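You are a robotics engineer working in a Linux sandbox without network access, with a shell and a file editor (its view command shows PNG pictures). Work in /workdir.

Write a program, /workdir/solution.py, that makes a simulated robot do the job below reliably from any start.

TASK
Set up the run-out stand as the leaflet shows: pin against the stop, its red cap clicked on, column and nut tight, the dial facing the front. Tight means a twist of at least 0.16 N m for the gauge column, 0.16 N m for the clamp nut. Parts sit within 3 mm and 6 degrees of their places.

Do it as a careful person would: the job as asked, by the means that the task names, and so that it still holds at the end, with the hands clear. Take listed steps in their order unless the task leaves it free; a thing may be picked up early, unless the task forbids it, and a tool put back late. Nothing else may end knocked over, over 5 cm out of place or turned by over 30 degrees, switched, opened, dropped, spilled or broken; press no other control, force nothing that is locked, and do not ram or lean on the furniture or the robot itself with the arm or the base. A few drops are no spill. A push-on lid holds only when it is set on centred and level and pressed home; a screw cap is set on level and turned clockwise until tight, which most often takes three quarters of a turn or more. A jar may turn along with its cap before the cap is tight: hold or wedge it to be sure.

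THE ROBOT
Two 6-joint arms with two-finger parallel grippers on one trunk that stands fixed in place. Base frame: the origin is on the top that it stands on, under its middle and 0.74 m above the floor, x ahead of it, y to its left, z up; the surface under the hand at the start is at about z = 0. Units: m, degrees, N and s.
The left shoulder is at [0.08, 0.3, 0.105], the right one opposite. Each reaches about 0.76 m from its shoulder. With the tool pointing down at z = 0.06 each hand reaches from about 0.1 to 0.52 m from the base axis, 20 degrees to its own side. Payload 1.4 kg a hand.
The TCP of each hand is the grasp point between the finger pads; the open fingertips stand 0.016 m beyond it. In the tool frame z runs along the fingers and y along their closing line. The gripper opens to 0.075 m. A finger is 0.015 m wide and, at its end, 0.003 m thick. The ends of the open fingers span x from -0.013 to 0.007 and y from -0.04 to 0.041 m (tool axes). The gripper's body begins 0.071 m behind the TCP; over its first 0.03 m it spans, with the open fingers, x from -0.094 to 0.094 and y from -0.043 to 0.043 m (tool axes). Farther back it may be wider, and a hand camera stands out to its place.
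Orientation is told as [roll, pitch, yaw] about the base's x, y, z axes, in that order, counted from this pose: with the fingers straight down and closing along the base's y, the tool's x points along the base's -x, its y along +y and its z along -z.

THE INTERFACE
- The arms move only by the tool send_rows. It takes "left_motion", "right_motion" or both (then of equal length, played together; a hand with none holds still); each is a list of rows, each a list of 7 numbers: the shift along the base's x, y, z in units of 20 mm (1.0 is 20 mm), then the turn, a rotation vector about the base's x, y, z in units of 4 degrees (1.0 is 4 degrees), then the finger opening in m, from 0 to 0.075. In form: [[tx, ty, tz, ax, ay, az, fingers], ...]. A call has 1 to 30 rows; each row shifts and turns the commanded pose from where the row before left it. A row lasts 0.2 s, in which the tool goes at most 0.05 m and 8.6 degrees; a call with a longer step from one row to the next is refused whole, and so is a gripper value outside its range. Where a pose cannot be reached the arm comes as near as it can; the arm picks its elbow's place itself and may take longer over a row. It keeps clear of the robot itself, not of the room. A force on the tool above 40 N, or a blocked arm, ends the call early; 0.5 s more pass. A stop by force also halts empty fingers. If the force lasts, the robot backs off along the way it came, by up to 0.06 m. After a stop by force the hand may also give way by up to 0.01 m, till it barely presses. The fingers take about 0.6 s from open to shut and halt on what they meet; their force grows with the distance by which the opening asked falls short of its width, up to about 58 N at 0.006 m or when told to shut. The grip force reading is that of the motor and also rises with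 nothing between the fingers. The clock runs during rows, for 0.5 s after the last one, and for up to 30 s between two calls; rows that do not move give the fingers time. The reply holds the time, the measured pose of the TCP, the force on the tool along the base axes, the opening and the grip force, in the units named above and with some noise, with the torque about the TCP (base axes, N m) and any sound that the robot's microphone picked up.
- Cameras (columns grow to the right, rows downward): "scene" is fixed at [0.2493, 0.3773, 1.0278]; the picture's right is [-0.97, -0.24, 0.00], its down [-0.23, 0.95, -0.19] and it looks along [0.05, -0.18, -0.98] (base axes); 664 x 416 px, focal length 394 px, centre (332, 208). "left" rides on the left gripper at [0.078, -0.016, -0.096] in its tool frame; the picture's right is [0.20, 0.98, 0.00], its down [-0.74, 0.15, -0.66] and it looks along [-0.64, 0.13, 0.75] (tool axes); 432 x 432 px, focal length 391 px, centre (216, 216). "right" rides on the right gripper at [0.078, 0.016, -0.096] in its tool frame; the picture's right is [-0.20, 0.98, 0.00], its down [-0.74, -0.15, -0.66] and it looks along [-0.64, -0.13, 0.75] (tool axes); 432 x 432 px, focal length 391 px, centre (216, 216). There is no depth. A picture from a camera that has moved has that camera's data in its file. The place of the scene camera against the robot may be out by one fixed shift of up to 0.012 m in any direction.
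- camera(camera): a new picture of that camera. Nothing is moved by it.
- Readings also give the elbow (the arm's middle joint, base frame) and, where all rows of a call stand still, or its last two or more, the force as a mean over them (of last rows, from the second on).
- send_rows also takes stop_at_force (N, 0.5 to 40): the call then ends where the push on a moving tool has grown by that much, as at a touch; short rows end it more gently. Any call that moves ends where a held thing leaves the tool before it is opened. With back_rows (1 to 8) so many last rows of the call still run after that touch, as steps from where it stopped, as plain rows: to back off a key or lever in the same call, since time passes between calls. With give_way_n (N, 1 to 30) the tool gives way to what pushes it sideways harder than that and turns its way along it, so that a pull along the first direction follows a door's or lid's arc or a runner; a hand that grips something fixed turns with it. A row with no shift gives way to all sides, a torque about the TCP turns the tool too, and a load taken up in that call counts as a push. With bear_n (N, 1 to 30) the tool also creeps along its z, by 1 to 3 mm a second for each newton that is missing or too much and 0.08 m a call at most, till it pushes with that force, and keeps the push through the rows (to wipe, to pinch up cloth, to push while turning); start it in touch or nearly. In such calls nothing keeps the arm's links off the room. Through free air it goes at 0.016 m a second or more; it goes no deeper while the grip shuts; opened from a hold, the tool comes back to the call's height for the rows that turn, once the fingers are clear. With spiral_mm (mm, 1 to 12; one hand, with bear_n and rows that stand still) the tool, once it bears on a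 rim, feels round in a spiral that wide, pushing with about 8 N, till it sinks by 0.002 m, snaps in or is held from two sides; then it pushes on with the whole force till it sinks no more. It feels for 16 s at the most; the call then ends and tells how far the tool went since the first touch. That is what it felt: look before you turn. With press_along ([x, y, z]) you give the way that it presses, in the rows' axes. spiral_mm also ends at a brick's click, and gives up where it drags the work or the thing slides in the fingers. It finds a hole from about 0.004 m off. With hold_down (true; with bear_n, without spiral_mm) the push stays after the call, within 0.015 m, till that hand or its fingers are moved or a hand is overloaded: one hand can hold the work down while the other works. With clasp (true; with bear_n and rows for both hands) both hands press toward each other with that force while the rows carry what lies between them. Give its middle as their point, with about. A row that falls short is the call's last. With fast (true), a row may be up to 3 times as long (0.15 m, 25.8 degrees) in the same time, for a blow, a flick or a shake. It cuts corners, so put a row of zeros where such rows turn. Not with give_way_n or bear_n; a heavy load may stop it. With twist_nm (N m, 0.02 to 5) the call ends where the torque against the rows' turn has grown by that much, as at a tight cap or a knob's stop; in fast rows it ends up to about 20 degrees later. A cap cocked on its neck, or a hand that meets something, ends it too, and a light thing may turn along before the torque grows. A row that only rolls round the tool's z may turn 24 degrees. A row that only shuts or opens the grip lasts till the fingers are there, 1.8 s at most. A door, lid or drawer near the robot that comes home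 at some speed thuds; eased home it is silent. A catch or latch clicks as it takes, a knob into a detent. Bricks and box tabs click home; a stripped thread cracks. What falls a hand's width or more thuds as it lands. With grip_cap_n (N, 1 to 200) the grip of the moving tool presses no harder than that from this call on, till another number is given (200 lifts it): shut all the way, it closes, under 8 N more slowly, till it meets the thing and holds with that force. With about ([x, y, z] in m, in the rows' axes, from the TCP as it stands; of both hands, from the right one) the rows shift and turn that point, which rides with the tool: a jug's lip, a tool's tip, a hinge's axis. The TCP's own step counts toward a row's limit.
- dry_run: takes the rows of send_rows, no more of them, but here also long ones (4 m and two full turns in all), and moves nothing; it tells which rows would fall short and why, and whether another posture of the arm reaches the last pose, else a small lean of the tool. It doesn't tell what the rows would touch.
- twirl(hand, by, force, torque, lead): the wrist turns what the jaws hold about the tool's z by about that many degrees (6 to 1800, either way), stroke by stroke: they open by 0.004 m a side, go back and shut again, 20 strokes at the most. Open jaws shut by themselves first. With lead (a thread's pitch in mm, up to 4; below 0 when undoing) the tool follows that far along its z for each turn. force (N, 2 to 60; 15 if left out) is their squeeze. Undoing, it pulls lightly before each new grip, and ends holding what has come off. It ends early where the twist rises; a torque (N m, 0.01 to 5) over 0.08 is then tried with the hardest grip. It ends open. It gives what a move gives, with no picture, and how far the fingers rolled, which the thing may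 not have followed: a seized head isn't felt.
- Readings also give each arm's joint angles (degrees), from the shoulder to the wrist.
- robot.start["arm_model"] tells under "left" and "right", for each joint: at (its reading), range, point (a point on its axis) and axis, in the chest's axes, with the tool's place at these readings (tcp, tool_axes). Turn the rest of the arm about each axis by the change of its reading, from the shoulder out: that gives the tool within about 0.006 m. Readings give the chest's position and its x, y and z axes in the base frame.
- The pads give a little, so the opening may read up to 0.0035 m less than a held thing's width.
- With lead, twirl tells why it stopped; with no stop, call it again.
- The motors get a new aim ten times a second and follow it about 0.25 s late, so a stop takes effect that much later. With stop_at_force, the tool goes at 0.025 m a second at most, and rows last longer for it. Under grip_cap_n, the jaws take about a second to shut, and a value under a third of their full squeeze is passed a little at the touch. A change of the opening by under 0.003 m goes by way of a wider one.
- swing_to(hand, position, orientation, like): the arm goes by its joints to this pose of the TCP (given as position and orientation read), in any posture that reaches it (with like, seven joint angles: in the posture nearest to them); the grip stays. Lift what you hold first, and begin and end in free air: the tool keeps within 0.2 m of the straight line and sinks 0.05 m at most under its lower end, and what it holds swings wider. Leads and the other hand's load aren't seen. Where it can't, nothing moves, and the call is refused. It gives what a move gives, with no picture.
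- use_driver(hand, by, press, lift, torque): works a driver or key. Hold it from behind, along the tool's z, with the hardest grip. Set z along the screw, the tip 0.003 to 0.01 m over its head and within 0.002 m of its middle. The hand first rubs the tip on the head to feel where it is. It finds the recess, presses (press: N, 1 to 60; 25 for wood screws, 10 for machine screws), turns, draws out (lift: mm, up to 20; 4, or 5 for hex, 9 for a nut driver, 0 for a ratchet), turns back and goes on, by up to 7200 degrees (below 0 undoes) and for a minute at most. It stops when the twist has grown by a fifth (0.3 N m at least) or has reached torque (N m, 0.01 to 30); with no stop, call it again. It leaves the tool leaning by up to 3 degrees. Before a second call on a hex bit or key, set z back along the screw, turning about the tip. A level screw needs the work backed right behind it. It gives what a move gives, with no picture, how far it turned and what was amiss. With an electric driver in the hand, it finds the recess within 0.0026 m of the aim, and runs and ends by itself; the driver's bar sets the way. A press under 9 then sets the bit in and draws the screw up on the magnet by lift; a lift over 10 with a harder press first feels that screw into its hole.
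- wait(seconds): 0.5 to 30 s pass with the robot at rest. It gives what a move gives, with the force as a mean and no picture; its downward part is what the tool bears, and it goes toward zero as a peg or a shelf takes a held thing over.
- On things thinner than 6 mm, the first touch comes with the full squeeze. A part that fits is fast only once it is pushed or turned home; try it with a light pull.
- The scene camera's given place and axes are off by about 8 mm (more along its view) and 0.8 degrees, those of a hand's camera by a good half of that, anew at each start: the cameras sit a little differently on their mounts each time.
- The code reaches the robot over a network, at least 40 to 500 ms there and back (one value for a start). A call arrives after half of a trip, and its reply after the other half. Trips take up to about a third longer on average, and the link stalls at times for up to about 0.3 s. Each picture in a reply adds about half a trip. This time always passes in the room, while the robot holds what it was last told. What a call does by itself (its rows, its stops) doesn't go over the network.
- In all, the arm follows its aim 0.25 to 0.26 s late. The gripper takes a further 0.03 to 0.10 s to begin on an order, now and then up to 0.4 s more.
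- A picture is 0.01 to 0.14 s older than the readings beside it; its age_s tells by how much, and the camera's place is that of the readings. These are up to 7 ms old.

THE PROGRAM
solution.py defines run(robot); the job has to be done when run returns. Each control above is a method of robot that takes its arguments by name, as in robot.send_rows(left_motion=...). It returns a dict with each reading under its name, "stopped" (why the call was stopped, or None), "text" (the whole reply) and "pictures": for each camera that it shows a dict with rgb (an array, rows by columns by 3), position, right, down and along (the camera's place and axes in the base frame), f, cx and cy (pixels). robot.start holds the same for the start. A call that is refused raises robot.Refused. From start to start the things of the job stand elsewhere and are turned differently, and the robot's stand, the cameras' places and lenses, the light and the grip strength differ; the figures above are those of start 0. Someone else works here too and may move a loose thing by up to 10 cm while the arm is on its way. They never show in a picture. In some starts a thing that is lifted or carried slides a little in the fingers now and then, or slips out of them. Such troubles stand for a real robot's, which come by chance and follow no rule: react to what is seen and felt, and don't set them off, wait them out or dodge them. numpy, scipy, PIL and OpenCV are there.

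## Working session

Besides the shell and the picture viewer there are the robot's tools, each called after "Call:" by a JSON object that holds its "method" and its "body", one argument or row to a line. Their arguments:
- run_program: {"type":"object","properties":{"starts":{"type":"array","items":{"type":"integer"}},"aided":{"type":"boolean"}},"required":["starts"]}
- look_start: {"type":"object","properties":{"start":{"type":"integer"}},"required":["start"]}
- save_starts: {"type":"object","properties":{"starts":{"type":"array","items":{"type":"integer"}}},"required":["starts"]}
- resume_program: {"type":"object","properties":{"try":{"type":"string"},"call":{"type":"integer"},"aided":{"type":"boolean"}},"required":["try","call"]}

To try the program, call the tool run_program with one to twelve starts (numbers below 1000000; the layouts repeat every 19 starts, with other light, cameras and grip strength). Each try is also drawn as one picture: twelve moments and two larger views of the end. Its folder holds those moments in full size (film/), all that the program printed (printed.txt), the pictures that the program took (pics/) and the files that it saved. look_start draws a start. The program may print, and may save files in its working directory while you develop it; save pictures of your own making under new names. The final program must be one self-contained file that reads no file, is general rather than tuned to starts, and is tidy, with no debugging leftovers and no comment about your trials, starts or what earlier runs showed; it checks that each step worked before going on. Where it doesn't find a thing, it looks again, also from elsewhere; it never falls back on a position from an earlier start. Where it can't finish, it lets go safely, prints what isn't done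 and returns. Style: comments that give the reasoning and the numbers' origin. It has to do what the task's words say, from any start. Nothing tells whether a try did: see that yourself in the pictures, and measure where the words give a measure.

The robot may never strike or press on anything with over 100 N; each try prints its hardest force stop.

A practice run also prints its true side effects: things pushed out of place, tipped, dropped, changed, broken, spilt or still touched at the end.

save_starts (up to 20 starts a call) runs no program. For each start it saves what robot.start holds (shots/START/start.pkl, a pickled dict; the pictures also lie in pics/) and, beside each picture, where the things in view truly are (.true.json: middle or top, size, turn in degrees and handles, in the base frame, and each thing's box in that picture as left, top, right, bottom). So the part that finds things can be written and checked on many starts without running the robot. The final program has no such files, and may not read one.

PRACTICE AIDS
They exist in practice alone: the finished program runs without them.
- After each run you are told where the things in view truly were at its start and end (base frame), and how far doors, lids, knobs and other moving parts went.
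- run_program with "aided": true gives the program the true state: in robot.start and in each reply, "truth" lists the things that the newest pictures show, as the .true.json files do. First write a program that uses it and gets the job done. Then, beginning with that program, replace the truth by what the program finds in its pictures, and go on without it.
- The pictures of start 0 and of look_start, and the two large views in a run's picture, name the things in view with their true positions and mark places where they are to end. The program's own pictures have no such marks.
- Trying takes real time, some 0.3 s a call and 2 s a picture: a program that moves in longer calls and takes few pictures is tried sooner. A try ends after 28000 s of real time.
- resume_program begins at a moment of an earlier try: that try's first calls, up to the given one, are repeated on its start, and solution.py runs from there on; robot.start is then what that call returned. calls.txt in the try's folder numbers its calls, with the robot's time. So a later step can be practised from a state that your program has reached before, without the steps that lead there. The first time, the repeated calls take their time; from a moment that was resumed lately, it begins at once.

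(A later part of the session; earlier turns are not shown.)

```bash
cd /workdir; sed -n 1,300p src/h_fitter.py
```

```text
# ---------------------------------------------------------------- picking up and fitting

BACK = at(0, 0, -45)        # from here the camera sees a part just beyond the fingertips
PLAY = 0.02                 # how much wider than a part the fingers come to it
HOVER = 0.014               # the gap at which a part is first held over its place


def leeway(kind, seat):
    """The covariance of where a fitted part may be."""
    swing = carried(at(0, -STUD) @ seat)[:, 5] * 3 * DEG * (kind in SWINGING)
    return in_axes(doubt(1 + 2.5 * kind.way, 2), seat[:3, :3]) + np.outer(swing, swing)


class Planner:
    """Finds grips that serve at both ends of a carry, and rests for a change of grip where there are none."""
    REGRIP = 5.0        # the cost of one more carry

    def __init__(self, bench, thing, grips):
        self.bench, self.thing, self.kind, self.grips = bench, thing, thing.kind, grips
        self.poses, self.widths, self.liking = map(np.array, zip(*grips))
        self.space = functools.cache(lambda gap: bench.space(min(gap, OPEN), False, [thing]))

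    def access(self, place, play, through=True):
        """For each grip and each turn of the part, what it costs to have the hand on it at a place.

        With through, the way in and out counts too, and whether the camera sees the part from there.
        """
        poses = place.pose @ self.kind.turns @ self.poses[:, None]
        costs, out = np.full(poses.shape[:2], np.inf), (place.depth + HOVER) * place.way
        level = 0.75 if self.kind is ARM else 0.6       # how far the closing line may be from level, as a sine
        for width in set(self.widths):
            space = self.space(width + play)
            ok = (self.widths == width)[:, None] & (poses[..., 2, 2] < 0.1) & (abs(poses[..., 2, 1]) < level)
            costs[ok] = space.cost(poses[ok][:, None])
            ok &= costs < np.inf
            if through and ok.any():
                T, survey = poses[ok], self.bench.survey
                costs[ok] += space.cost(np.stack([shifted(T, out / 2), shifted(T, out), T @ at(0, 0, -22), T @ BACK], 1))
                costs[ok] += 1.5 * space.obstacles.hides(T[:, :3, 3], (T @ BACK @ survey.mount)[:, :3, 3])
                costs[ok] += 0.3 * abs(survey.motor_joints(T)[:, 4:]).sum(1)
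        return costs

    def seating(self, goal):
        """The same for the part's final place; what is screwed on needs room for a long clockwise stroke."""
        costs = self.access(goal, PLAY / 2)
        if self.kind in SCREWED:
            free = self.access(goal, PLAY, False) < 2
            run = np.cumprod([np.roll(free, steps, 1) for steps in range(12)], 0).sum(0)
            costs += np.where(run > 3, 0.7 * (12 - run), np.inf)
        return costs

    def releases(self, rest):
        """The poses in which a part may be let go to come to a rest: just so, a little higher, or leaning."""
        if rest.depth or rest.ends is not None:
            return [rest]
        pose = rest.pose
        places = [rest, rest._replace(pose=shifted(pose, 0.004 * Z), cost=rest.cost + 4, ends=pose)]
        points, middle = apply(pose, np.concatenate(self.kind.shape.corners)), apply(pose, self.kind.balance)
        base = points[points[:, 2] < 0.0015]
        for side in np.r_[pose[:3, :3].T, -pose[:3, :3].T] if len(base) else ():
            edge = base[(base @ side).argmax()]
            reach = (edge - middle) @ side
            # It stays 12 degrees short of tipping over that edge, and its middle falls 2 cm at the most.
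            lean = min(np.arctan2(reach, middle[2]) / DEG - 12, np.arctan2(0.02, reach) / DEG, 45)
            if abs(side[2]) < 0.1 and lean > 8:
                R = about(unit(np.cross(Z, side)), lean)
                leaning = frame(R, edge - R @ edge) @ pose
                lift = -apply(leaning, np.concatenate(self.kind.shape.corners))[:, 2].min()
                places.append(Place(shifted(leaning, lift * Z), cost=rest.cost + 4, ends=pose))
        return places

    def rests(self, setting, loosely):
        """The rests from which the part can get to its place, each at the cost of that.

        With them come the costs of each grip for the next leg. Loosely counts on more than the exact rests.
        """
        rests = self.bench.rests(self.thing)
        holds = np.array([self.access(rest, PLAY).min(1) for rest in rests]).reshape(len(rests), len(self.grips))
        takes, puts = holds + 0.5 * self.liking + self.REGRIP, holds + np.array([rest.cost for rest in rests])[:, None]
        onward, eased = (takes + setting).min(1), set()
        for _ in range(5):      # rests from which the place is reached in one leg, in two, and so on
            for i in [i for i in np.argsort(onward + 50 * np.isin(range(len(rests)), list(eased))) if onward[i] < np.inf][:14 * loosely]:
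                if i not in eased:
                    puts[i] = np.min([self.access(place, PLAY / 2).min(1) + place.cost for place in self.releases(rests[i])], 0)
                    eased.add(i)
            leg = (puts + onward[:, None]).min(0, initial=np.inf)
            onward = np.minimum(onward, (takes + leg).min(1))
        return [rest._replace(cost=rest.cost + cost) for rest, cost in zip(rests, onward) if cost < np.inf], leg

    def setting(self, goal):
        return self.seating(goal).min(1) + self.liking

    def first_leg(self, start, goal):
        """The rests to choose from if the part cannot go straight to its place, and the picks that get it there.

        A pick is a grip, a turn of the part as it lies, and the fingers' play; the best comes first.
        """
        plays, setting = (PLAY, 0.35 * PLAY), self.setting(goal)
        taking = np.array([self.access(start, play) + 3 * (play < PLAY) for play in plays])
        least, rests, leg = taking.min((0, 2)), [], setting
        for loosely, fair in (False, self.REGRIP + 3), (True, 6 * self.REGRIP):
            if (least + leg).min() > fair and least.min() < np.inf:
                places, costs = self.rests(setting, loosely)
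                if (least + costs + 0.5 * self.liking).min() < (least + leg).min():
                    rests, leg = places, costs + 0.5 * self.liking
        log(' plan', self.kind.name, 'direct %.1f' % (least + setting).min(), *(['via %.1f' % (least + leg).min(), len(rests)] if rests else []))  #dbg
        if (least + leg).min() == np.inf:       # from somewhere else it may go better
            rests, leg = None, self.liking
        total = taking + leg[:, None]
        order = zip(*np.unravel_index(np.argsort(total, None)[:40], total.shape))
        return rests, [(self.grips[g], self.kind.turns[i], plays[p]) for p, g, i in order if total[p, g, i] < np.inf]

    def shoves(self):
        """The tool's first and last pose in pushes through the part's middle, by how many grips they open up."""
        bench, shape, pose = self.bench, self.kind.shape, self.bench.pose(self.thing)
        points, middle, back = shape_balls(shape, pose)[:, :3], apply(pose, self.kind.balance), np.arange(0.1, 0, -0.002)
        floor, around, beside, options = max(0, points[:, 2].min()), bench.space(0), self.space(0), []
        points[:, 2] = np.maximum(points[:, 2], floor + 0.012)      # so that what it lies on counts as no obstacle
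        along = bearing(max(pose[:3, :3].T, key=lambda axis: np.ptp(points[:, :2] @ axis[:2])))
        for heading, length in itertools.product(range(0, 360, 30), (0.025, 0.05, 0.08)):
            way = about(Z, along + heading)[:, 0]
            room = [beside.obstacles.distance(points + s * way).min() for s in np.linspace(0, length, 6)]
            if min(room) < min(room[0], 0.003) - 0.001:
                continue
            grips = np.exp(-self.access(Place(shifted(pose, length * way)), PLAY).min(1) / 3).sum()
            touch = back[(shape.distance(apply(inv(pose), middle - back[:, None] * way)) < 0.001).argmax()]
            for roll, lean in itertools.product(range(-90, 91, 30), (0, 25)):
                R = about(Z, bearing(middle - bench.hand.arm.foot)) @ about(Y, -lean) @ about(Z, roll) @ DOWN
                first = frame(R, [*(middle - (touch + 0.014) * way)[:2], floor + 0.006]) @ at(0, 0, -FINGER[0, 0])
                last = shifted(first, (0.011 + length) * way)
                cost = around.cost(np.array([[first @ BACK, first @ at(0, 0, -20), first]]), 0.004)[0]
                cost += beside.cost(np.array([[between(first, last, 0.5), last, last @ BACK]]), 0.004)[0]
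                # A push at a slant to a side turns the part as well.
                options.append((cost + 20 * length - 2 * np.log(grips + 0.001) + bool(heading % 90), first, last))
        return [option[1:] for option in sorted(options, key=lambda option: option[0])[:60] if option[0] < np.inf]


class Fitter:
    """Takes a part from where it is to its place."""
    PITCH = 0.00125         # of the M8 threads
    TWIST = {COLUMN: 0.25, NUT: 0.3}    # well over what is asked; on the column's shaft the pads slip at about 0.3
    STROKE = 204            # degrees that the 30 rows of one call turn

    def __init__(self, bench):
        self.bench, self.hand, self.survey = bench, bench.hand, bench.survey
        self.looked_for = None      # the part that a search has just found; a fainter match will do for it
        self.first_hold = None      # how the part lay in the fingers as they closed, or after it last slid
        self.exit = None            # the straight way out of the tight place that the hand is in
        self.capped = False         # once the cap has clicked on, a pull at it would take the pin along

    def withdraw(self):
        exit, self.exit = self.exit, None
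        if exit is not None:
            self.hand.line(exit, 0.006)
        self.hand.resume()

    def grasp(self, thing, picks, out):
        """Close the fingers on a part, by the first of the picks that the arm can get to."""
        bench, hand = self.bench, self.hand
        bench.watch()
        for grip, turn, play in picks:
            T, gap = bench.pose(thing) @ turn @ grip.pose, min(OPEN, grip.width + play)
            space, hand.opening = bench.space(max(gap, hand.gap)), gap
            if space.go(T @ BACK, then=[shifted(T, out), T]):
                break
        else:
            raise Cornered(thing)
        log(' pick', thing.kind.name, show(grip.pose), (hand.q / DEG).round())  #dbg
        just_found, self.looked_for = thing is self.looked_for, None
        least = bench.GOOD - 0.05 if just_found else bench.SURE
        for _ in range(3):
            view = hand.look()
            if bench.sunk(thing) and any(bench.sight(view, holder) for holder in bench.loose(HOLDER)):
                least = bench.FAINT     # upright steel mirrors the mat, but the holder tells where it is
            view = bench.unexplained(view, thing)
            match = bench.sight(view, thing, least) or bench.sight(view, thing, bench.SURE, 7)
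            if not match and not (just_found and bench.hidden(view, thing)):
                raise Missing(thing)
            pose = (self.survey.camera(view.q) @ match.pose if match else bench.pose(thing)) @ turn
            T = pose @ grip.pose
            if np.linalg.norm((T @ BACK)[:3, 3] - hand.tool[:3, 3]) < 0.008:
                break
            hand.line(T @ BACK)
        bench.watch(view)
        self.exit = T @ BACK
        hand.line(shifted(T @ at(0, 0, -5), 0.005 * Z))
        hand.settle(shifted(T, 0.004 * Z), within=0.0008)       # leaning fingertips would wedge on the mat
        hand.line(T, 0.002)
        hold = inv(hand.tool) @ pose
        self.close(thing, grip.width)
        log('  gripped', hand.gap, hand.reply[hand.side + '_grip_force'], six(offset(inv(grip.pose), hold)))  #dbg
        # The pads centre the part and square it up, but leave it as it was in their own plane.
        slid = offset(np.eye(4), hold @ grip.pose) * [1, 0, 1, 0, 1, 0]
        bench.held = thing
        bench.hold = self.first_hold = nudge(np.eye(4), slid) @ inv(grip.pose)
        self.exit = shifted(T, out)

    def close(self, thing, width):
        """Shut the fingers, and make sure by their opening that the part is between them."""
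        hand, gap = self.hand, self.hand.opening
        hand.grip(0)
        if not -0.005 < hand.gap - width < 0.002:
            log('  closed on', hand.gap)  #dbg
            hand.grip(gap)
            raise Missing(thing)
        hand.width = width

    def open(self, play=PLAY / 2):
        """Take the push off and let go; the map then has the part where the fingers had it."""
        bench, hand = self.bench, self.hand
        tool, width, hand.width = hand.tool, hand.width, None
        hand.line(tool)
        hand.grip(width + play)
        bench.enter(bench.held, tool @ bench.hold, doubt(1.5, 1.5))
        bench.held, self.exit = None, tool @ BACK

    def check_hold(self, view):
        """See how the part lies in the fingers now; it may have slid between the pads, most likely downward."""
        bench, hold, best = self.bench, self.first_hold, None
        kind, screens, expected = bench.held.kind, bench.screens(view, [bench.held]), inv(self.survey.mount) @ hold
        down = carried(hold) @ np.r_[self.hand.tool[2, :3] * [MM, 0, MM], 0, 0, 0]
        roll = carried(at(0, 0, -DIAL_HUB))[:, 4] * DEG * (kind is DIAL)        # held by its rim, it turns like a wheel
        # It may be held as it was, have slid a little or, if it is long and smooth, have run through lengthwise.
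        guesses = [(0, 1.2, 1, 1), (0, 2.5, 7, 7)] + [(run, 3.5, 4, 1) for run in (-12, 12, -24, 24)] * (kind in (PIN, ROD))
        for run, mm, degrees, sunk in guesses:
            spread = carried(hold) @ doubt([mm, 0.4, mm], [0.7, degrees, 0.7]) @ carried(hold).T
            spread += np.outer(down, down) * sunk ** 2 + np.outer(roll, roll) * degrees ** 2
            match = view.match(kind.shape, expected @ at(0, 0, run), spread, screens)
            if not match or match.score < (best.score + (0.15 if run else 0.06) if best else bench.FAINT):
                continue
            # A part that merely looks a little larger or smaller in this light has not moved toward the camera.
            if not best or view.apart(kind.shape, best.pose, match.pose) > 0.001:
                best, bench.hold = match, self.survey.mount @ match.pose
                self.first_hold = bench.hold if mm > 2 else hold
        if best: log('  hold', 'score %.2f len %d' % (best.score, best.length), six(offset(np.eye(4), bench.hold @ inv(hold))), 'SLID' * (hold is not self.first_hold), 'tilt %.1f z %.1f' % (angle((self.survey.camera(view.q) @ best.pose)[:3, 2], Z), apply(self.survey.camera(view.q) @ best.pose, kind.middle)[2] / MM), [(t[2], round(t[0][2] / MM)) for t in true(kind) or []], snap('hold', view, [(kind.shape, best.pose)]))  #dbg
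        if not best:
            log('  hold NOT SEEN', snap('hold', view, [(kind.shape, expected)]))  #dbg
            self.hand.grip(0)       # a new reading of the opening tells whether it is gone

    def plate_here(self, view, but=()):
        """The plate's pose as this very picture has it, so that what is left of the arm's errors cancels."""
        bench, parts = self.bench, [thing for thing in self.bench.fitted() if thing.kind not in but]
        stand, screens = bench.stand(parts), bench.screens(view, [bench.plate, *parts])
        expected, covariance = self.survey.expect(view.q, bench.plate.key)
        spread = 2 * covariance + doubt([0.7, 0.7, 0.3], 0.1)
        match = view.match(stand, expected, spread, screens)
        if match: log('  plate', 'score %.2f len %d' % (match.score, match.length), six(offset(expected, match.pose)), snap('plate', view, [(stand, match.pose)] + ([(bench.held.kind.shape, inv(self.survey.mount) @ bench.hold)] if bench.held else [])))  #dbg
        if not match or match.length < 60:      # too little of it is in view to tell
            return bench.pose(bench.plate)
        if match.score < bench.SURE:            # it may have been pushed along
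            pushed = doubt([5, 5, 0.3], [0.1, 0.1, 2])
            wide = view.match(stand, expected, covariance + pushed, screens)
            if wide and wide.score > max(bench.SURE, match.score + 0.12):
                log('  plate shifted', 'score %.2f' % wide.score, six(offset(expected, wide.pose)))  #dbg
                bench.enter(bench.plate, bench.pose(bench.plate), pushed)
                self.survey.add(bench.plate.key, view.q, wide)
                return bench.pose(bench.plate)
            if match.score < bench.FAINT:
                raise Missing(bench.plate)
        # Neighbouring edge points err alike, so where they tell little, as of the tilt, the arm knows better.
        H, b = 0.05 * match.H, 0.05 * (match.b + match.H @ offset(expected, match.pose))
        log('   tempered', six(np.linalg.solve(H + np.linalg.inv(spread), b)))  #dbg
        return self.survey.camera(view.q) @ nudge(expected, np.linalg.solve(H + np.linalg.inv(spread), b))

    def bring(self, places, final=False):
        """Carry the held part to just before the best of some places; gives that place and the part's turn."""
        bench, kind = self.bench, self.bench.held.kind
        bench.watch()
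        planner = Planner(bench, bench.held, [Grip(inv(bench.hold), self.hand.width, 0)])
        places = places if final else [place for rest in places for place in planner.releases(rest)]
        costs = [(planner.seating(place) if final else planner.access(place, PLAY / 2))[0] + place.cost for place in places]
        costs = np.reshape(costs, (len(places), len(kind.turns)))
        for i, j in zip(*np.unravel_index(np.argsort(costs, None)[:6], costs.shape)):
            place, home = places[i], places[i].pose @ kind.turns[j] @ inv(bench.hold)
            if costs[i, j] < np.inf and bench.space().go(shifted(home, (place.depth + HOVER) * place.way), 0.016, [home]):
                return place, kind.turns[j]
        raise Setback('the arm cannot bring the %s to its place' % kind.name)

    def slide(self, home, way, depth=0, force=0, enough=0.001):
        """Take the part to a tool pose by short steps, till it stops following; gives how far it stays short.

        If that is more than enough, a push that grows up to the force takes it on.
        """
        hand, tip = self.hand, self.bench.hold[:3, 3]

        def short():
            return (apply(hand.tool, tip) - apply(home, tip)) @ way

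        def note(tag):  #dbg
            miss = apply(hand.tool, tip) - apply(home, tip); log('     slide', tag, 'short %.1f' % (short() / MM), ((miss - way * short()) / MM).round(1), six(difference(hand.tool, home))[3:].round(1), hand.force)  #dbg
        level, push, hand.snapped = short(), 5, False
        while level > -0.002 and short() - level < 0.002:       # that much trailing is a push of 7 N at the most
            before, level = level, level - (0.005 if 0.007 < level < depth - 0.005 else 0.002)
            hand.line(shifted(home, level * way), 0.0025, shifted(home, before * way))
            note('level %.1f' % (level / MM))  #dbg
        while push <= force and short() > enough and not hand.snapped and np.linalg.norm(hand.force) < 30:
            before = short()
            hand.press(shifted(home, before * way), tip, -push * way)
```

```bash
cd /workdir; sed -n 300,604p src/h_fitter.py
```

```text
            hand.press(shifted(home, before * way), tip, -push * way)
            note('push %d' % push)  #dbg
            push += 5 * (before - short() < 0.001)
        return short()

    def set_down(self, rests):
        """Lay the held part on the handiest of some rests or, failing that, on the table in any way that it can."""
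        bench, hand, thing = self.bench, self.hand, self.bench.held
        place, turn = self.bring([*rests, *bench.makeshift_rests()])
        log('  set down', show(place.pose), place.ends is not None, 'cost %.0f' % place.cost)  #dbg
        if place.depth:
            self.insert(inv(bench.pose(bench.plate)) @ place.pose)
        else:
            home = place.pose @ turn @ inv(bench.hold)
            self.check_hold(hand.look())
            # A part that has slid a little goes down as the hand is; it rights itself.
            lowest = [apply(pose, np.concatenate(thing.kind.shape.corners))[:, 2].min() for pose in (place.pose, home @ bench.hold)]
            home = shifted(home, (lowest[0] - lowest[1]) * Z)
            self.exit = shifted(home, HOVER * Z)
            hand.settle(shifted(home, 0.004 * Z), within=0.001)
            self.slide(home, Z)
        self.open()
        lying = (place.pose if place.ends is None else place.ends) @ turn
        shift = apply(bench.pose(thing), thing.kind.middle) - apply(place.pose @ turn, thing.kind.middle)
        bench.enter(thing, shifted(lying, shift * [1, 1, 0]), doubt(2, 1.5) if place.ends is None else doubt(4, 4))
        self.withdraw()

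    def shove(self, thing):
        """With the shut fingertips, push a part that the fingers cannot get round out into the open."""
        bench, hand = self.bench, self.hand
        for first, last in Planner(bench, thing, thing.kind.grips).shoves():
            space, hand.opening = bench.space(), 0
            if space.go(first @ BACK, then=[last, first]):
                log('  shove', show(first), (last - first)[:3, 3] / MM)  #dbg
                bench.enter(thing, shifted(bench.pose(thing), 0.7 * (last - first)[:3, 3]), doubt(10, 10))
                self.exit = first @ BACK
                hand.line(first, 0.004, stop_at_force=15)
                with contextlib.suppress(Setback):      # as far as it will go
                    hand.line(last, 0.003, stop_at_force=20)
                self.exit = shifted(hand.tool @ BACK, 0.008 * unit(first[:3, 3] - last[:3, 3]))
                raise Missing(thing)
        raise Setback('the arm cannot get at the ' + thing.kind.name)

    def line_up(self, seat, gap):
        """Hold the part at a gap before its place, by sight; gives the tool's pose at home and the way out."""
        bench, hand, kind = self.bench, self.hand, self.bench.held.kind
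        for _ in range(5):
            view = hand.look()
            self.check_hold(view)
            plate = self.plate_here(view)
            home, way = plate @ seat @ inv(bench.hold), plate[:3, :3] @ kind.way
            near = shifted(home, gap * way)
            miss = difference(hand.tool @ bench.hold, near @ bench.hold)
            log('  miss', six(miss))  #dbg
            if np.linalg.norm(miss[3:]) > 12 * DEG or not bench.space(loaded=False).cost(np.array([[near]]))[0] < np.inf:
                raise Setback('the %s has turned in the fingers' % kind.name)
            hand.settle(near, bench.hold[:3, 3])
            if np.linalg.norm(miss[:3]) < 0.0015:
                break
        return home, way

    def insert(self, seat):
        """Put the held part into its place, or onto the start of its thread; gives the tool's pose at home."""
        bench, hand, kind = self.bench, self.hand, self.bench.held.kind
        enough = kind.depth + 0.001 if kind in SCREWED else 0.0015      # a thread begins up to 7 mm before the seat
        for attempt in range(4):
            home, way = self.line_up(seat, kind.depth + 0.004)
            self.exit, pose = shifted(home, (kind.depth + 0.008) * way), home @ bench.hold
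            short = self.slide(home, way, kind.depth, 15, enough)
            if short > enough:      # it may be home all the same, if it has slid in the fingers
                self.check_hold(hand.look())
                short = (hand.tool @ bench.hold - pose)[:3, 3] @ way
            if short > max(enough, 0.004) and attempt % 2:      # sight has failed twice: feel for the hole
                hand.line(hand.tool)
                hand.send([hand.aim] * 3, bear_n=10, spiral_mm=3, press_along=(-way).tolist())
                home = shifted(hand.tool, -((hand.tool @ bench.hold - pose)[:3, 3] @ way) * way)
                short = self.slide(home, way, kind.depth, 15, enough)
            log('  insert', kind.name, attempt, 'short %.1f' % (short / MM), hand.snapped)  #dbg
            if short < enough + 0.0005:
                return pose @ inv(bench.hold)
            hand.line(hand.tool)
            self.withdraw()
        raise Setback('the %s does not go into its place' % kind.name)

    def click_on(self, seat):
        """Push the cap over the pin's end until it snaps.

        The camera looks down on it and so tells its height worst; that is tried out in steps of the chamfer's width.
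        """
        hand, depth = self.hand, CAP.depth
        for steps in (0, 1, -1), (-2, 2, 0, -3):
            seen, way = self.line_up(seat, depth + 0.004)
            for step in steps:
                home = shifted(seen, (0.0007 + 0.0025 * step) * Z)      # the hand sinks a little as it advances
                self.exit = shifted(home, (depth + 0.008) * way)
                hand.settle(shifted(home, (depth + 0.003) * way), self.bench.hold[:3, 3])
                # A hard push against the pin's face would only lever the stop out of its socket.
                entered = self.slide(home, way, depth, 10, 0.003) < 0.003
                if entered and not hand.snapped:        # it snaps at about 15 N; till then the arm bends
                    self.slide(home, way, 0, 25, -0.012)
                log('  insert red cap', step, entered, hand.snapped)  #dbg
                if hand.snapped:
                    self.capped = True
                    return
                hand.line(shifted(hand.tool, 0.004 * way))
                if entered:
                    raise Setback('the cap does not click')
        raise Setback('the cap does not go over the pin')

    def push_home(self, out):
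        """Push the capped pin, which has slid that far out, back against the stop with the shut fingertips."""
        bench, hand = self.bench, self.hand
        face = bench.pose(bench.plate) @ dict(STEPS)[CAP] @ frame(p=2 * CAP.middle)
        tips = np.array([face @ turn @ frame(about(Y, tilt) @ DOWN) @ at(0, 0, -FINGER[0, 0])
                         for turn in CAP.turns for tilt in (-60, -45, -30, 30, 45, 60)])
        first, last = shifted(tips, (out + 0.008) * face[:3, 2]), shifted(tips, -0.004 * face[:3, 2])     # some 5 N
        space = bench.space(0, but=[thing for thing in bench.things if thing.kind in (PIN, CAP)])
        costs = space.cost(np.stack([first @ BACK, first, last], 1)) + abs(self.survey.motor_joints(last)[:, 4:]).sum(1)
        for i in [i for i in np.argsort(costs)[:8] if costs[i] < np.inf]:
            space, hand.opening = bench.space(), 0
            if space.go(first[i] @ BACK, then=[last[i]]):
                log('  push home %.1f' % (out / MM), show(inv(face) @ last[i]))  #dbg
                self.exit = first[i] @ BACK
                hand.settle(first[i], within=0.001)
                hand.line(last[i], 0.002)
                log('   pushed', hand.force)  #dbg
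                hand.line(first[i], 0.003)
                return self.withdraw()

    def screw(self, axis):
        """Turn the held part clockwise about the z of its seat, stroke by stroke, until it is tight."""
        bench, hand, thing, hold, width = self.bench, self.hand, self.bench.held, self.bench.hold, self.hand.width

        def tool(degrees, level):
            return axis @ frame(about(Z, degrees), level * Z) @ inv(hold)

        def arc(start, end, level, lead=0.0):
            turns = np.linspace(start, end, 2 + int(abs(end - start) / 7))[1:]
            return self.survey.motor_joints(np.array([tool(a, level + lead * (a - start) / 360) for a in turns]))

        level, steps = apply(inv(axis), apply(hand.tool, hold[:3, 3]))[2], np.arange(6, self.STROKE + 1, 6)
        space = bench.space(width + PLAY, False, [thing])
        forth, back = (np.cumprod(space.cost(np.array([[tool(sense * a, level), tool(sense * a, 0)] for a in steps])) < 2.5).sum() * 6
                       for sense in (-1, 1))
        while forth > 0 and hand.objection(arc(0, -forth, level)):
            forth -= 12
        back = min(back, self.STROKE - forth)
        while back > 0 and hand.objection(arc(0, back, level)):
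            back -= 12
        log('  strokes', forth, back, 'level %.1f' % (level / MM))  #dbg
        start, total, press, stopped, tight = 0, 0, 0.003, '', False
        while not tight and total < 10 * 360 and forth + back > 40:     # neither thread has more than six turns
            try:
                before, twist = stopped, self.TWIST[thing.kind]
                stopped = hand.follow(arc(start, -forth, level - press, self.PITCH), twist_nm=twist) or ''
                now = inv(axis) @ hand.tool @ hold
                turned = (start - bearing(now[:3, 0]) + 30) % 360 - 30
                # Friction in the wrist stops a stroke now and then. At the seat the stop comes again at once
                # with the next grip, and the part holds against the hand as that eases back.
                tight = 'torque' in before and 'torque' in stopped and turned < 28 and hand.moment[2] < -0.12
                log('   stroke', stopped[:60], 'turned %.0f' % turned, show(now), hand.force, hand.moment)  #dbg
            finally:        # what is on its thread cannot be drawn out
                self.open(0.014)
            hand.resume()
            level, press, total = max(0, level - self.PITCH * turned / 360), 0.0015, total + max(turned, 60)
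            hand.must(arc(start - turned, 0 if tight else back, level))
            self.exit, start = hand.tool @ BACK, back
            if not tight:
                hand.settle(tool(start, level), hold[:3, 3], 0.001, 2)
                self.close(thing, width)
                bench.held = thing
        if not tight:
            self.open()
            raise Setback('the %s does not get tight' % thing.kind.name)

    def measure(self, view, thing, seat):
        """The match of a part that should be at a seat, with its pose on the plate, and how far off that looks."""
        kind = thing.kind
        plate = inv(self.survey.camera(view.q)) @ self.plate_here(view, SWINGING)
        match = view.match(kind.shape, plate @ seat, leeway(kind, seat), self.bench.screens(view, [thing]))
        if match: log('  seat', kind.name, 'score %.2f len %d' % (match.score, match.length), 'off %.1f' % (view.apart(kind.shape, plate @ seat, match.pose) / MM), six(offset(plate @ seat, match.pose)), snap('seat', view, [(kind.shape, match.pose)]))  #dbg
        if match and match.score > self.bench.GOOD:
            return match._replace(pose=inv(plate) @ match.pose), view.apart(kind.shape, plate @ seat, match.pose)
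        return None, np.inf

    def locate(self, thing, seat):
        """A part's pose on the plate from pictures of either side, or None if they do not show it.

        For a part without play it is enough that one picture shows it at its seat.
        """
        bench, kind = self.bench, thing.kind
        weight, pulls, firm = np.linalg.inv(leeway(kind, seat)), [], kind not in (*SWINGING, CAP)
        for heading in [None] * (firm and kind not in SCREWED) + [-45, 45]:      # from above, a height does not show
            middle = apply(bench.pose(bench.plate) @ seat, kind.middle)
            view = self.hand.look() if heading is None else bench.inspect(middle, heading, 55, 0.19 + kind.radius)
            match, off = self.measure(view, thing, seat) if view else (None, np.inf)
            if firm and off < 0.002:
                return seat
            if match:
                soften = np.linalg.inv(np.eye(6) + match.H @ doubt(0.5, 0.4))      # the plate is only seen so well
                weight = weight + soften @ match.H
                pulls.append(soften @ (match.b + match.H @ offset(seat, match.pose)))
        if pulls: log('  located', kind.name, len(pulls), six(np.linalg.solve(weight, sum(pulls))), judge_one(bench, kind), [t[1] for k in SCREWED for t in true(k) or []])  #dbg
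        return nudge(seat, np.linalg.solve(weight, sum(pulls))) if pulls else None

    def confirm(self, thing, seat):
        """See that a part sits at its seat, with a margin to the 3 mm and 6 degrees that are allowed."""
        bench, kind, seen = self.bench, thing.kind, self.locate(thing, seat)
        if kind is CAP and seen is not None and seen[0, 3] - seat[0, 3] > 0.0011:
            self.push_home(seen[0, 3] - seat[0, 3])
            seen = self.locate(thing, seat)
        if seen is None:
            thing.seat = None
            raise Missing(thing)
        shift, swing = np.linalg.norm((seen - seat)[:3] @ [*kind.middle, 1]), np.linalg.norm(offset(seat, seen)[3:])
        if kind is ARM and shift < 0.006:       # its play is centred later, with the dial
            thing.seat = seen
        elif shift < (0.0015 if kind is DIAL else 0.002) and swing < 4 * DEG:
            thing.seat = seat
        else:
            bench.enter(thing, bench.pose(bench.plate) @ seen, doubt(1, 1.5))
            raise Setback('the %s does not sit right' % kind.name)

    def centre(self, goal):
        """Swing the gauge arm by the dial in it, till the tool is at a pose, and let go.

        The wrist is so soft that it takes a slowly growing push to overcome the arm's friction.
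        """
        bench, hand, arm = self.bench, self.hand, self.bench.gauge_arm()
        stem, along = apply(bench.hold, 0.032 * Z), bench.pose(bench.plate)[:3, 0]      # where it sits in the hole

        def ahead():
            return (apply(goal, stem) - apply(hand.tool, stem)) @ along

        goal, sense = shifted(goal, (hand.tool - goal)[2, 3] * Z), np.sign(ahead())
        for force in np.arange(0, 6, 0.25):
            log('     centre %.2f ahead %.1f' % (force, ahead() / MM), six(difference(goal, hand.tool)))  #dbg
            if sense * ahead() < 0.0002:
                break
            hand.press(goal, stem, sense * force * along)
        arm.seat = at(0, STUD, 0, about(Z, -np.arcsin(bench.swing() / MM / (STUD - PIN_LINE)) / DEG)) @ at(0, -STUD) @ arm.seat
        self.open()

    def goal(self, kind, seat):
        plate = self.bench.pose(self.bench.plate)
        return Place(plate @ seat, plate[:3, :3] @ kind.way, kind.depth)

    def put_away(self, seat):
        """Lay the held part down where it can be taken anew."""
        thing = self.bench.held
        planner = Planner(self.bench, thing, thing.kind.grips)
        self.set_down(planner.rests(planner.setting(self.goal(thing.kind, seat)), False)[0])

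    def take(self, thing, goal):
        """Get a part into the hand, with a grip that serves at its place; False if it was finished where it sat."""
        bench, hand, kind = self.bench, self.hand, thing.kind
        for _ in range(6):
            start, away = Place(bench.pose(thing), Z, bench.sunk(thing)), difference(goal.pose, bench.pose(thing))[:3]
            along = away @ goal.way
            partly_in = np.linalg.norm(away - along * goal.way) < 0.012 and -0.006 < along < goal.depth + 0.004
            if partly_in:
                start = Place(start.pose, goal.way, goal.depth - along)
            rests, picks = Planner(bench, thing, kind.grips).first_leg(start, goal)
            self.grasp(thing, picks, (start.depth + HOVER) * start.way)
            gripped = hand.tool
            if partly_in and kind in SCREWED and self.slide(shifted(gripped, 0.008 * Z), -Z) > 0.003:       # a light pull
                hand.line(gripped)
                self.screw(frame(about(Z, bearing(bench.pose(thing)[:3, 0])), [*bench.pose(thing)[:2, 3], goal.pose[2, 3]]))
                return False
            if partly_in and kind is DIAL and along < 0.003 and alike(kind, start.pose, goal.pose, 0.022):
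                self.centre(goal.pose @ inv(bench.hold))
                return False
            self.withdraw()
            self.check_hold(hand.look())
            if rests == []:
                return True
            self.set_down(bench.rests(thing) if rests is None else rests)
        raise Setback('no grip serves for the ' + kind.name)

    def fit(self, thing, seat):
        """Get a part to its seat, from wherever it lies or from the hand."""
        bench, hand, kind = self.bench, self.hand, thing.kind
        if kind is DIAL and not bench.held:     # the nut has dragged the gauge arm round
            arm = bench.gauge_arm()
            seen = self.locate(arm, arm.seat)
            arm.seat = arm.seat if seen is None else seen
        out, *across = (inv(bench.pose(bench.plate)) @ bench.pose(thing) - seat)[:3, 3]
        if self.capped and kind in (PIN, CAP) and not bench.held and -0.004 < out < 0.04 and np.hypot(*across) < 0.005:
            self.push_home(out)
        elif bench.held or self.take(thing, self.goal(kind, seat)):
            # The pin comes down clear of the stop, the dial where the gauge arm's hole is; then they are moved across.
            aside = bench.swing() if kind is DIAL else 0.003 * (kind is PIN)
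            seat = seat @ self.bring([self.goal(kind, shifted(seat, aside * X))], True)[1]
            home = self.click_on(seat) if kind is CAP else self.insert(shifted(seat, aside * X))
            along = bench.pose(bench.plate)[:3, 0]
            if kind in SCREWED:
                self.screw(home @ bench.hold)
            elif kind is DIAL:
                self.centre(shifted(home, -aside * along))
            else:
                if kind is PIN:
                    self.slide(shifted(hand.tool, -aside * along), along, 0, 5, -0.006)
                self.open()
        self.withdraw()
        self.confirm(thing, seat)
```

```bash
cd /workdir; cat src/g_finder.py
```

```text
# ---------------------------------------------------------------- finding things

def guesses(view, eye, kind, stances, floor, known, wanted, count=5):
    """Rough poses of a thing that lies on a level floor, where a picture shows something not yet known.

    wanted tells for points whether the thing's middle may be there. Gives (score, pose, how rough in metres).
    """
    free = cv2.dilate(view.cover(known, inv(eye)) | view.blind, np.ones((7, 7))) == 0
    paint = (free & (view.colours == kind.colour)).astype(np.float32)
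    seeds = cv2.blur(paint, (9, 9)) > 0.3
    if not floor:       # the room beyond the mat is grey too
        seeds &= cv2.blur((view.colours == MAT).astype(np.float32), (31, 31)) > 0.2
    rows, columns = np.nonzero(seeds)
    height = floor + np.mean([apply(stance, kind.middle)[2] for stance, _ in stances])
    rays = view.rays(np.c_[columns, rows]) @ eye[:3, :3].T
    spots = eye[:3, 3] + rays * ((eye[2, 3] - height) / np.maximum(-rays[:, 2:], 1e-3))
    spots = spots[wanted(spots)] if len(spots) else spots
    found = []
    while len(spots) > 8:       # patch by patch, as the outline changes with the side from which it is seen
        patch = np.linalg.norm(spots - spots[0], axis=1) < 2 * kind.radius + 0.03
        seeds, spots = spots[patch], spots[~patch]
        if len(seeds) > 8:
            found += _search_patch(view, eye, kind, stances, floor, seeds, view.field * free[..., None], paint)
    best = []
    for guess in sorted(found, key=lambda guess: -guess[0]):
        if len(best) < count and not any(alike(kind, guess[1], other[1], 3 * guess[2]) for other in best):
            best.append(guess)
    return best


def _search_patch(view, eye, kind, stances, floor, seeds, field, paint):
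    """The best place near the seeds for each stance and heading, by the picture's edges and colour."""
    to_camera, centre = inv(eye), seeds.mean(0) * [1, 1, 0] + floor * Z
    pixel = apply(to_camera, centre)[2] / view.f
    step = max(1.8 * pixel, kind.radius / 16)
    field, paint = (cv2.GaussianBlur(image, (0, 0), 0.75 * step / pixel) for image in (field, paint))
    # Steel shows its colour only in places, so the middle may lie some way from any seed.
    reach = round(0.6 * kind.radius / step)
    cells = ((seeds - centre)[:, :2] / step).round().astype(int)
    corner = cells.min(0) - reach
    grid = np.zeros(cells.max(0) - corner + reach + 1, np.uint8)
    grid[tuple((cells - corner).T)] = 1
    cells = np.argwhere(cv2.dilate(grid, cv2.getStructuringElement(cv2.MORPH_ELLIPSE, (2 * reach + 1,) * 2))) + corner
    shifts = np.c_[cells * step, np.zeros(len(cells))]
    seen_shifts = (shifts @ eye[:3, :3]).astype(np.float32)[:, None]
    found = []
    for stance, period in stances:
        across = np.linalg.norm(apply(stance, kind.shape.edges[:, :3])[:, :2], axis=1).max()
        for heading in np.arange(0, period, 1.5 * step / across / DEG) if period > 360 / ROUND else [0]:
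            pose = frame(about(Z, heading), centre) @ stance
            points, normals, weights = (a[::1 + len(a) // 90] for a in view.silhouette(kind.shape, to_camera @ pose))
            edge = apply(to_camera @ pose, points).astype(np.float32)
            inside = (0.6 * edge[::6] + 0.4 * apply(to_camera @ pose, kind.middle)).astype(np.float32)
            scores = agreement(field, view.pixels(edge + seen_shifts), normals, weights)
            scores += 0.1 * sample(paint, view.pixels(inside + seen_shifts)).mean(1)
            found.append((scores.max(), shifted(pose, shifts[scores.argmax()]), step))
    return found


def alike(kind, A, B, within):
    """Whether two poses of a thing put all its points in the same places, but for its symmetry."""
    D = inv(A) @ B @ kind.turns
    shift = np.linalg.norm(D[:, :3, :3] @ kind.middle + D[:, :3, 3] - kind.middle, axis=1)
    swing = np.sqrt(np.maximum(0, 3 - np.trace(D[:, :3, :3], axis1=1, axis2=2))) - 0.13 * (len(kind.turns) >= ROUND)
    return (shift + kind.radius * np.maximum(swing, 0)).min() < within


def right_colours(view, kind, seen):
    """Whether a thing at a pose in the camera's frame has its own colour.

    A dial shows its white face or its dark back, the cap its plain top or its dark hole.
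    """
    if kind is DIAL:
        hub = apply(seen, MM * DIAL_HUB * Z)
        front = unit(hub) @ seen[:3, 1]
        disc = apply(seen, MM * np.array([(x, -9.6 * np.sign(front), DIAL_HUB + z) for x in (-12, 12) for z in (-12, 12)]))
        if abs(front) < 0.25 or not view.shows(hub, -0.02) or sample(view.blind, view.pixels(disc)[None]).any():
            return True
        light = np.median(view.tone[(view.colours == MAT) | (view.blind == 0)])
        return (np.median(sample(view.tone, view.pixels(disc)[None])) > 0.9 * light) == (front > 0)
    if kind is CAP and abs(unit(seen[:3, 3]) @ seen[:3, 2]) > 0.5:
        open_end = seen[:3, 3] @ seen[:3, 2] > 0
        face = [(x, y, 0 if open_end else 16.6) for x, y in ((0, 0), (10, 0), (-10, 0), (0, 10), (0, -10))]
        middle, *round_it = sample(view.tone[..., 0].copy(), view.pixels(apply(seen, MM * np.array(face)))[None])[0]
        if (middle < 0.7 * np.median(round_it)) != open_end:
            return False
    colours = view.colours[view.cover(kind.shape, seen) > view.blind]
    return kind.colour == GREY or (colours == kind.colour).sum() > 0.35 * len(colours)


def in_scene(view, kind, known, feet):
    """The best fit of a large thing in the scene camera's picture, if it is a sure one."""
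    eye, fits = camera_pose(view.picture), []

    def wanted(spots):
        return (spots[:, 0] > 0) & (np.linalg.norm(spots[:, None] - feet, axis=2).min(1) < 0.3 + 1.8 * kind.radius)

    for _, pose, rough in guesses(view, eye, kind, kind.stances, 0, known, wanted, 8):
        fits.append(view.match(kind.shape, inv(eye) @ pose, doubt([rough / MM, rough / MM, 8], [0.8, 0.8, 3]),
                               Shape().fill(known, inv(eye)), 2))
    fits = [(fit.score * fit.length / (fit.length + 60), fit.pose) for fit in fits if fit]
    belief, seen = max(fits, key=lambda fit: fit[0], default=(0, None))
    log('scene', kind.name, '%.2f' % belief)  #dbg
    if belief > Bench.GOOD:
        pose = eye @ seen
        return frame(about(Z, bearing(pose[:3, 0])), pose[:3, 3] * [1, 1, 0])


# belief: the share of its edge that was found, less for a part view; pairs: of views and matches, best first.
Fit = namedtuple('Fit', 'belief pose option pairs')


class Finder:
    """Puts things on the map, at first and again after they have moved."""
    REACH = 0.66        # farther from its foot the arm can take nothing up
    # Joints 2 to 6 for looking round with the hand well above the parts: by the foot, mid-table and far out.
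    CLOSE, NEAR, FAR = DEG * np.array([-35, 100, 99, -10, 110]), Hand.DRAWN_IN, DEG * np.array([-5, 74, 99, 0, 0])

    def __init__(self, bench, middle):
        self.bench, self.hand, self.survey = bench, bench.hand, bench.survey
        self.heading = bearing(middle - self.hand.arm.foot)

    def _fit(self, view, thing, pose, covariance):
        return view.match(thing.kind.shape, inv(self.survey.camera(view.q)) @ pose,
                          covariance + self.survey.view_doubt(view.q, pose), self.bench.screens(view, [thing]), 2)

    def _best_views(self, views, thing, pose):
        """Up to three pictures that show most of a thing at a pose, and largest."""
        def worth(view):
            seen = inv(self.survey.camera(view.q)) @ pose
            if not view.shows(apply(seen, thing.kind.middle), thing.kind.radius):
                return 0
            return view.trace(thing.kind.shape, seen, self.bench.screens(view, [thing]))[2].sum() / np.linalg.norm(seen[:3, 3])

        worths = [worth(view) for view in views]
        return [views[i] for i in np.argsort(worths)[::-1][:3] if worths[i] > 0.3 * max(worths)]

    def rank(self, thing, options, views):
        """The fits that the pictures bear out near some rough poses, best first."""
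        kind, fits = thing.kind, []
        for pose, covariance in options:
            showing = self._best_views(views, thing, pose)
            first = showing and self._fit(showing[0], thing, pose, covariance)
            if not first or first.score < Bench.GOOD - 0.05:
                continue
            fitted = self.survey.camera(showing[0].q) @ first.pose
            if any(alike(kind, fitted, fit.pose, 0.002) for fit in fits):
                continue
            # The other pictures have to show it at a pose that agrees with the first.
            left = np.linalg.inv(np.linalg.inv(covariance) + 0.05 * first.H) + self.survey.view_doubt(showing[0].q, fitted)
            matches = [first] + [self._fit(view, thing, fitted, left) for view in showing[1:]]
            pairs = sorted([pair for pair in zip(showing, matches) if pair[1]], key=lambda pair: -pair[1].score)
            # A short piece of edge fits nearly anywhere, so it takes a good part of the whole to convince.
            found = sum(m.score * m.length * (1 if right_colours(view, kind, m.pose) else 0.6) for view, m in pairs)
            belief = found / (sum(m.length for _, m in pairs) + 0.2 * View.silhouette(kind.shape, first.pose)[2].sum())
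            belief -= 0.06 * sum(other is thing and alike(kind, fitted, phantom, 0.008) for other, phantom in self.bench.phantoms)
            fits.append(Fit(belief - 0.03 * (fitted[2, 2] < 0.9), fitted, (pose, covariance), pairs))
        fits.sort(key=lambda fit: -fit.belief)
        log(' rank', kind.name, len(views), len(options), [round(float(fit.belief), 2) for fit in fits[:4]], fits and show(fits[0].pose))  #dbg
        return [fit for fit in fits if fit.belief > Bench.GOOD - 0.05]

    def choose(self, thing, options_in, views, least):
        """Put a thing on the map where the pictures show it; options_in gives rough poses for some pictures.

        What is faint, cut off or far away may be something else, so the hand goes and takes a closer look.
        """
        def convinces(fit, least):
            return fit.belief > least and min(np.linalg.norm(match.pose[:3, 3]) for _, match in fit.pairs) < 0.47

        def ranked(views, *options):
            views = [self.bench.unexplained(view, thing) for view in views]
            return self.rank(thing, [*options, *options_in(views)], views)

        fits, seen = ranked(views), []
        best = fits[0] if fits and convinces(fits[0], 0.64) else None
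        for fit in fits:
            middle = apply(fit.pose, thing.kind.middle)
            if not best and len(seen) < 2 and all(np.linalg.norm(middle - other) > 0.05 for other in seen):
                seen.append(middle)
                close = list(filter(None, [self.bench.inspect(middle, side, 40, 0.19 + thing.kind.radius) for side in (-40, 40)]))
                views += close
                closer = ranked(close, fit.option) if close else [fit]
                best = closer[0] if closer and convinces(closer[0], least) else None
        if best:
            (view, match), *others = best.pairs
            self.bench.enter(thing, *best.option)
            self.survey.add(thing.key, view.q, match)
            log('  found', thing.kind.name, (1000 * apply(best.pose, thing.kind.middle)).round(), 'TRUE', true(thing.kind), snap(thing.kind.name, view, [(thing.kind.shape, match.pose)]))  #dbg
            for view, _ in others:
                self.bench.sight(view, thing)
            if thing.kind in TELLTALES and not self.bench.sunk(thing):
                self.orient(thing, best.pairs)
        return bool(best)

    def orient(self, thing, pairs):
        """Make sure which way round a part lies, if need be by a close look at each end."""
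        bench, pose, reverse = self.bench, self.bench.pose(thing), TELLTALES[thing.kind][1]
        evidence, end = sum(bench.way_round(view, thing, match.pose) for view, match in pairs), TELLTALES[thing.kind][0].edges[-1, :3]
        for heading, turned in itertools.product((0, 60), (pose, pose @ reverse)):
            log('  way round', thing.kind.name, '%.1f' % evidence)  #dbg
            view = abs(evidence) < 15 and bench.inspect(apply(turned, end), heading, 25, 0.17)
            match = view and bench.sight(view, thing, bench.FAINT)
            evidence += bench.way_round(view, thing, match.pose) if match else 0
        if evidence < 0:
            bench.enter(thing, bench.pose(thing) @ reverse, doubt(2, 1))

    def on_floors(self, thing, views, stances, near, within, floors=((0, None),), lean=0.3):
        """Rough poses of a thing that are worth a closer fit; a floor is a height and the thing that it is the top of."""
        found, options = [], []
        for floor, under in floors:
            def wanted(spots, floor=floor, under=under):
                ok = np.linalg.norm((spots - near)[:, :2], axis=1) < within
                if under:
                    ok &= under.kind.shape.distance(apply(inv(self.bench.pose(under)), spots * [1, 1, 0] + 0.8 * floor * Z)) < 0
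                return ok

            known = self.bench.obstacles([thing, under])
            for view in views:
                found += guesses(view, self.survey.camera(view.q), thing.kind, stances, floor, known, wanted, 4 + len(stances))
        for _, pose, rough in sorted(found, key=lambda guess: -guess[0]):
            if len(options) < 8 + 3 * len(stances) and not any(alike(thing.kind, pose, other, 2 * rough) for other, _ in options):
                spread = doubt([1.5 * rough / MM, 1.5 * rough / MM, 0.3 + 0.6 * lean], [lean, lean, 4])
                to_part = carried(frame(pose[:3, :3], -pose[:3, :3] @ thing.kind.middle))
                options.append((pose, to_part @ spread @ to_part.T))
        return options

    def in_holder(self, thing):
        """The poses that a part can have in its hole of the holder, whichever way round that stands."""
        if thing.kind not in HOLES:
            return []
        x, z = HOLES[thing.kind]
        return [(holder @ turn @ at(x, 0, z, about(Z, heading)), doubt([2, 2, 0.5], [1, 1, 8]))
                for holder in self.bench.poses(HOLDER) for turn in HOLDER.turns
                for heading in (range(0, 360, 30) if thing.kind is DIAL else [0])]

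    def upright(self, thing, views, least):
        """Search for a thing that stands as it was laid out."""
        def options_in(views):
            return self.in_holder(thing) or self.on_floors(thing, views, thing.kind.stances[:1], self.hand.arm.foot, self.REACH)

        return self.choose(thing, options_in, views, least)

    def anyhow(self, thing, views, near, within, least, hints=(), lean=0.3):
        """Search for a thing that may lie on any side, on the table, the plate or the holder."""
        stances, floors = thing.kind.stances[thing.kind in HOLES:], [(0, None)]
        for kind, top in ((PLATE, SEAT), (HOLDER, HOLDER_TOP)) if thing.kind.grips else ():
            floors += [(MM * top, other) for other in self.bench.loose(kind)]

        def options_in(views):
            return [*hints, *self.in_holder(thing), *self.on_floors(thing, views, stances, near, within, floors, lean)]

        return self.choose(thing, options_in, views, least)

    def sweep(self, posture):
        """Pictures of all the table that the arm can work on; each overlaps two thirds of the last."""
        headings, views = self.heading + np.arange(-72, 73, 18), []
        for heading in headings[::1 if self.hand.q[0] < self.heading * DEG else -1]:
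            if self.bench.space().reach(np.r_[heading * DEG, posture]):
                views.append(self.bench.wide_look())
        return views

    def note_spots(self, views):
        """Where a part may be put down: bare mat in some picture, or where a part stands now."""
        bench, disc = self.bench, np.array([0.012 * r * about(Z, a)[:, 0] for r in range(4) for a in range(0, 360, 30)])
        bench.spots = [bench.pose(thing)[:3, 3] * [1, 1, 0] for thing in bench.things if thing.kind.grips and not bench.sunk(thing)]
        for r, heading in itertools.product((0.23, 0.28, 0.33), self.heading + np.arange(-90, 91, 6)):
            spot = self.hand.arm.foot + r * about(Z, heading)[:, 0]
            for view in views:
                seen = apply(inv(self.survey.camera(view.q)), spot + disc)
                if view.shows(seen[0], -0.045) and (view.colours[tuple(view.pixels(seen).astype(int).T[::-1])] == MAT).all():
                    bench.spots.append(spot)
                    break

    def first(self):
        """Find everything, and learn the arm's errors on the way; False if the work is not for this arm."""
        bench, hand = self.bench, self.hand
        for gap in 0.02, 0.045, OPEN:
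            hand.grip(gap)
            hand.seat_camera(hand.look())
        bench.unsure = Shape().block((-900, -900, 0), (900, 900, 95))       # the column is the tallest on the table
        views, scene = self.sweep(self.NEAR), bench.scene()
        if not self.upright(bench.plate, views[len(views) // 2 - 1:][:3], bench.SURE):
            views += self.sweep(self.FAR)
            if not self.upright(bench.plate, views, bench.SURE):
                return False
        if np.linalg.norm(bench.pose(bench.plate)[:3, 3] - hand.arm.foot) > 0.44:
            return False
        for view, thing in itertools.product(views, bench.loose(LEAFLET)):
            bench.sight(view, thing)
        # Large things go first, so that small ones are not taken for their corners.
        kinds = [HOLDER, STOP, SLEEVE, CAP, ARM, VEE, VEE, COLUMN, NUT, PIN, DIAL, ROD] + [LEAFLET] * (not bench.loose(LEAFLET))
        missing = [Thing(kind) for kind in kinds]
        missing = [thing for thing in missing if thing.kind in HOLES or not self.upright(thing, views, bench.SURE)]
        for holder in bench.poses(HOLDER):
            bench.unsure.fill(Shape().block((-88, -35, 0), (88, 35, 165)), holder)
            views += filter(None, [bench.inspect(holder[:3, 3] + 0.08 * Z, heading, 55, 0.27) for heading in (-35, 35)])
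        missing = [thing for thing in missing if thing.kind not in HOLES or not self.upright(thing, views, bench.GOOD - 0.05)]
        for posture in self.CLOSE, self.FAR:
            if missing:
                more = self.sweep(posture)
                missing = [thing for thing in missing if not self.upright(thing, more, bench.SURE)]
                views += more
        missing = [thing for thing in missing if not self.upright(thing, views, bench.GOOD)]
        for thing in missing:
            if thing.kind is not LEAFLET and not self.anyhow(thing, views, hand.arm.foot, self.REACH, bench.GOOD):
                self.again(thing, bench.pose(bench.plate))
        bench.unsure = Shape()
        self.calibrate(scene)
        self.note_spots(views)
        return True

    def calibrate(self, scene):
        """See the plate from seven sides, which tells the errors of all joints apart; then place the scene camera."""
        bench = self.bench
        for heading, slant, distance, y in ((0, 35, 0.26, 0), (70, 35, 0.22, 0), (60, 55, 0.16, 20), (0, 10, 0.2, 0),
                                            (0, 60, 0.18, -33), (-60, 55, 0.16, 20), (-90, 35, 0.2, 0)):
            view = bench.inspect(apply(bench.pose(bench.plate), MM * np.array([0, y, SEAT])), heading, slant, distance)
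            if view and not bench.sight(view, bench.plate):
                self.again(bench.plate, bench.pose(bench.plate))
                scene = bench.scene()
        log('errors', self.survey.errors / DEG, six(offset(self.hand.nominal, self.survey.mount)))  #dbg
        eye, plate = camera_pose(scene.picture), bench.pose(bench.plate)
        match = scene.match(PLATE.shape, inv(eye) @ plate, doubt([20, 20, 10], [0.6, 0.6, 2]), bench.solids([bench.plate], eye))
        if match and match.score > bench.SURE:
            bench.scene_eye = plate @ inv(match.pose)
        if match: log('scene eye', '%.2f' % match.score, six(offset(inv(eye) @ plate, match.pose)))  #dbg

    def again(self, thing, last, hints=()):
        """Find a thing that has been moved or has fallen: first round its last pose, then everywhere."""
        bench, near, views = self.bench, last[:3, 3] * [1, 1, 0], []
        riders = {other: inv(last) @ bench.pose(other) for other in bench.things if thing.kind is HOLDER and bench.sunk(other)}
        riders.update({other: other.seat for other in bench.fitted() if thing is bench.plate})
        tall = max(corners[:, 2].max() for corners in thing.kind.shape.corners) if thing.kind not in HOLES else 0.03
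        bench.unsure = Shape().lathe([(130, 0, 0), (130, tall / MM, 0)], near / MM)
        bench.things = [other for other in bench.things if other is not thing and other not in riders]
        for other, pose in riders.items():
            bench.unsure.fill(other.kind.shape, last @ pose)
        hints = [(pose, doubt(2.5, 3)) for pose in hints]

        def found():
            for sides in (-30, 30), (-80, 80, 0):
                views.extend(filter(None, [bench.inspect(near + 0.02 * Z, side, 35 if side else 10, 0.28) for side in sides]))
                if self.anyhow(thing, views, near, 0.17, bench.SURE, hints):
                    return True
            if self.anyhow(thing, views, near, 0.17, bench.SURE, lean=8):
                return True
            views.extend(self.sweep(self.CLOSE) + self.sweep(self.NEAR) + self.sweep(self.FAR))
            return self.anyhow(thing, views, self.hand.arm.foot, self.REACH, bench.GOOD, hints, 5)

        try:
            if not found():
                raise Setback('the %s is not to be found' % thing.kind.name)
        finally:
            log('  truly', true(thing.kind)); keep(bench, thing, views, last, hints)  #dbg
            bench.things += riders
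            bench.unsure = Shape()
        for other, pose in riders.items():
            if other.seat is None:
                self.choose(other, lambda _, other=other: self.in_holder(other), views, bench.FAINT)
```

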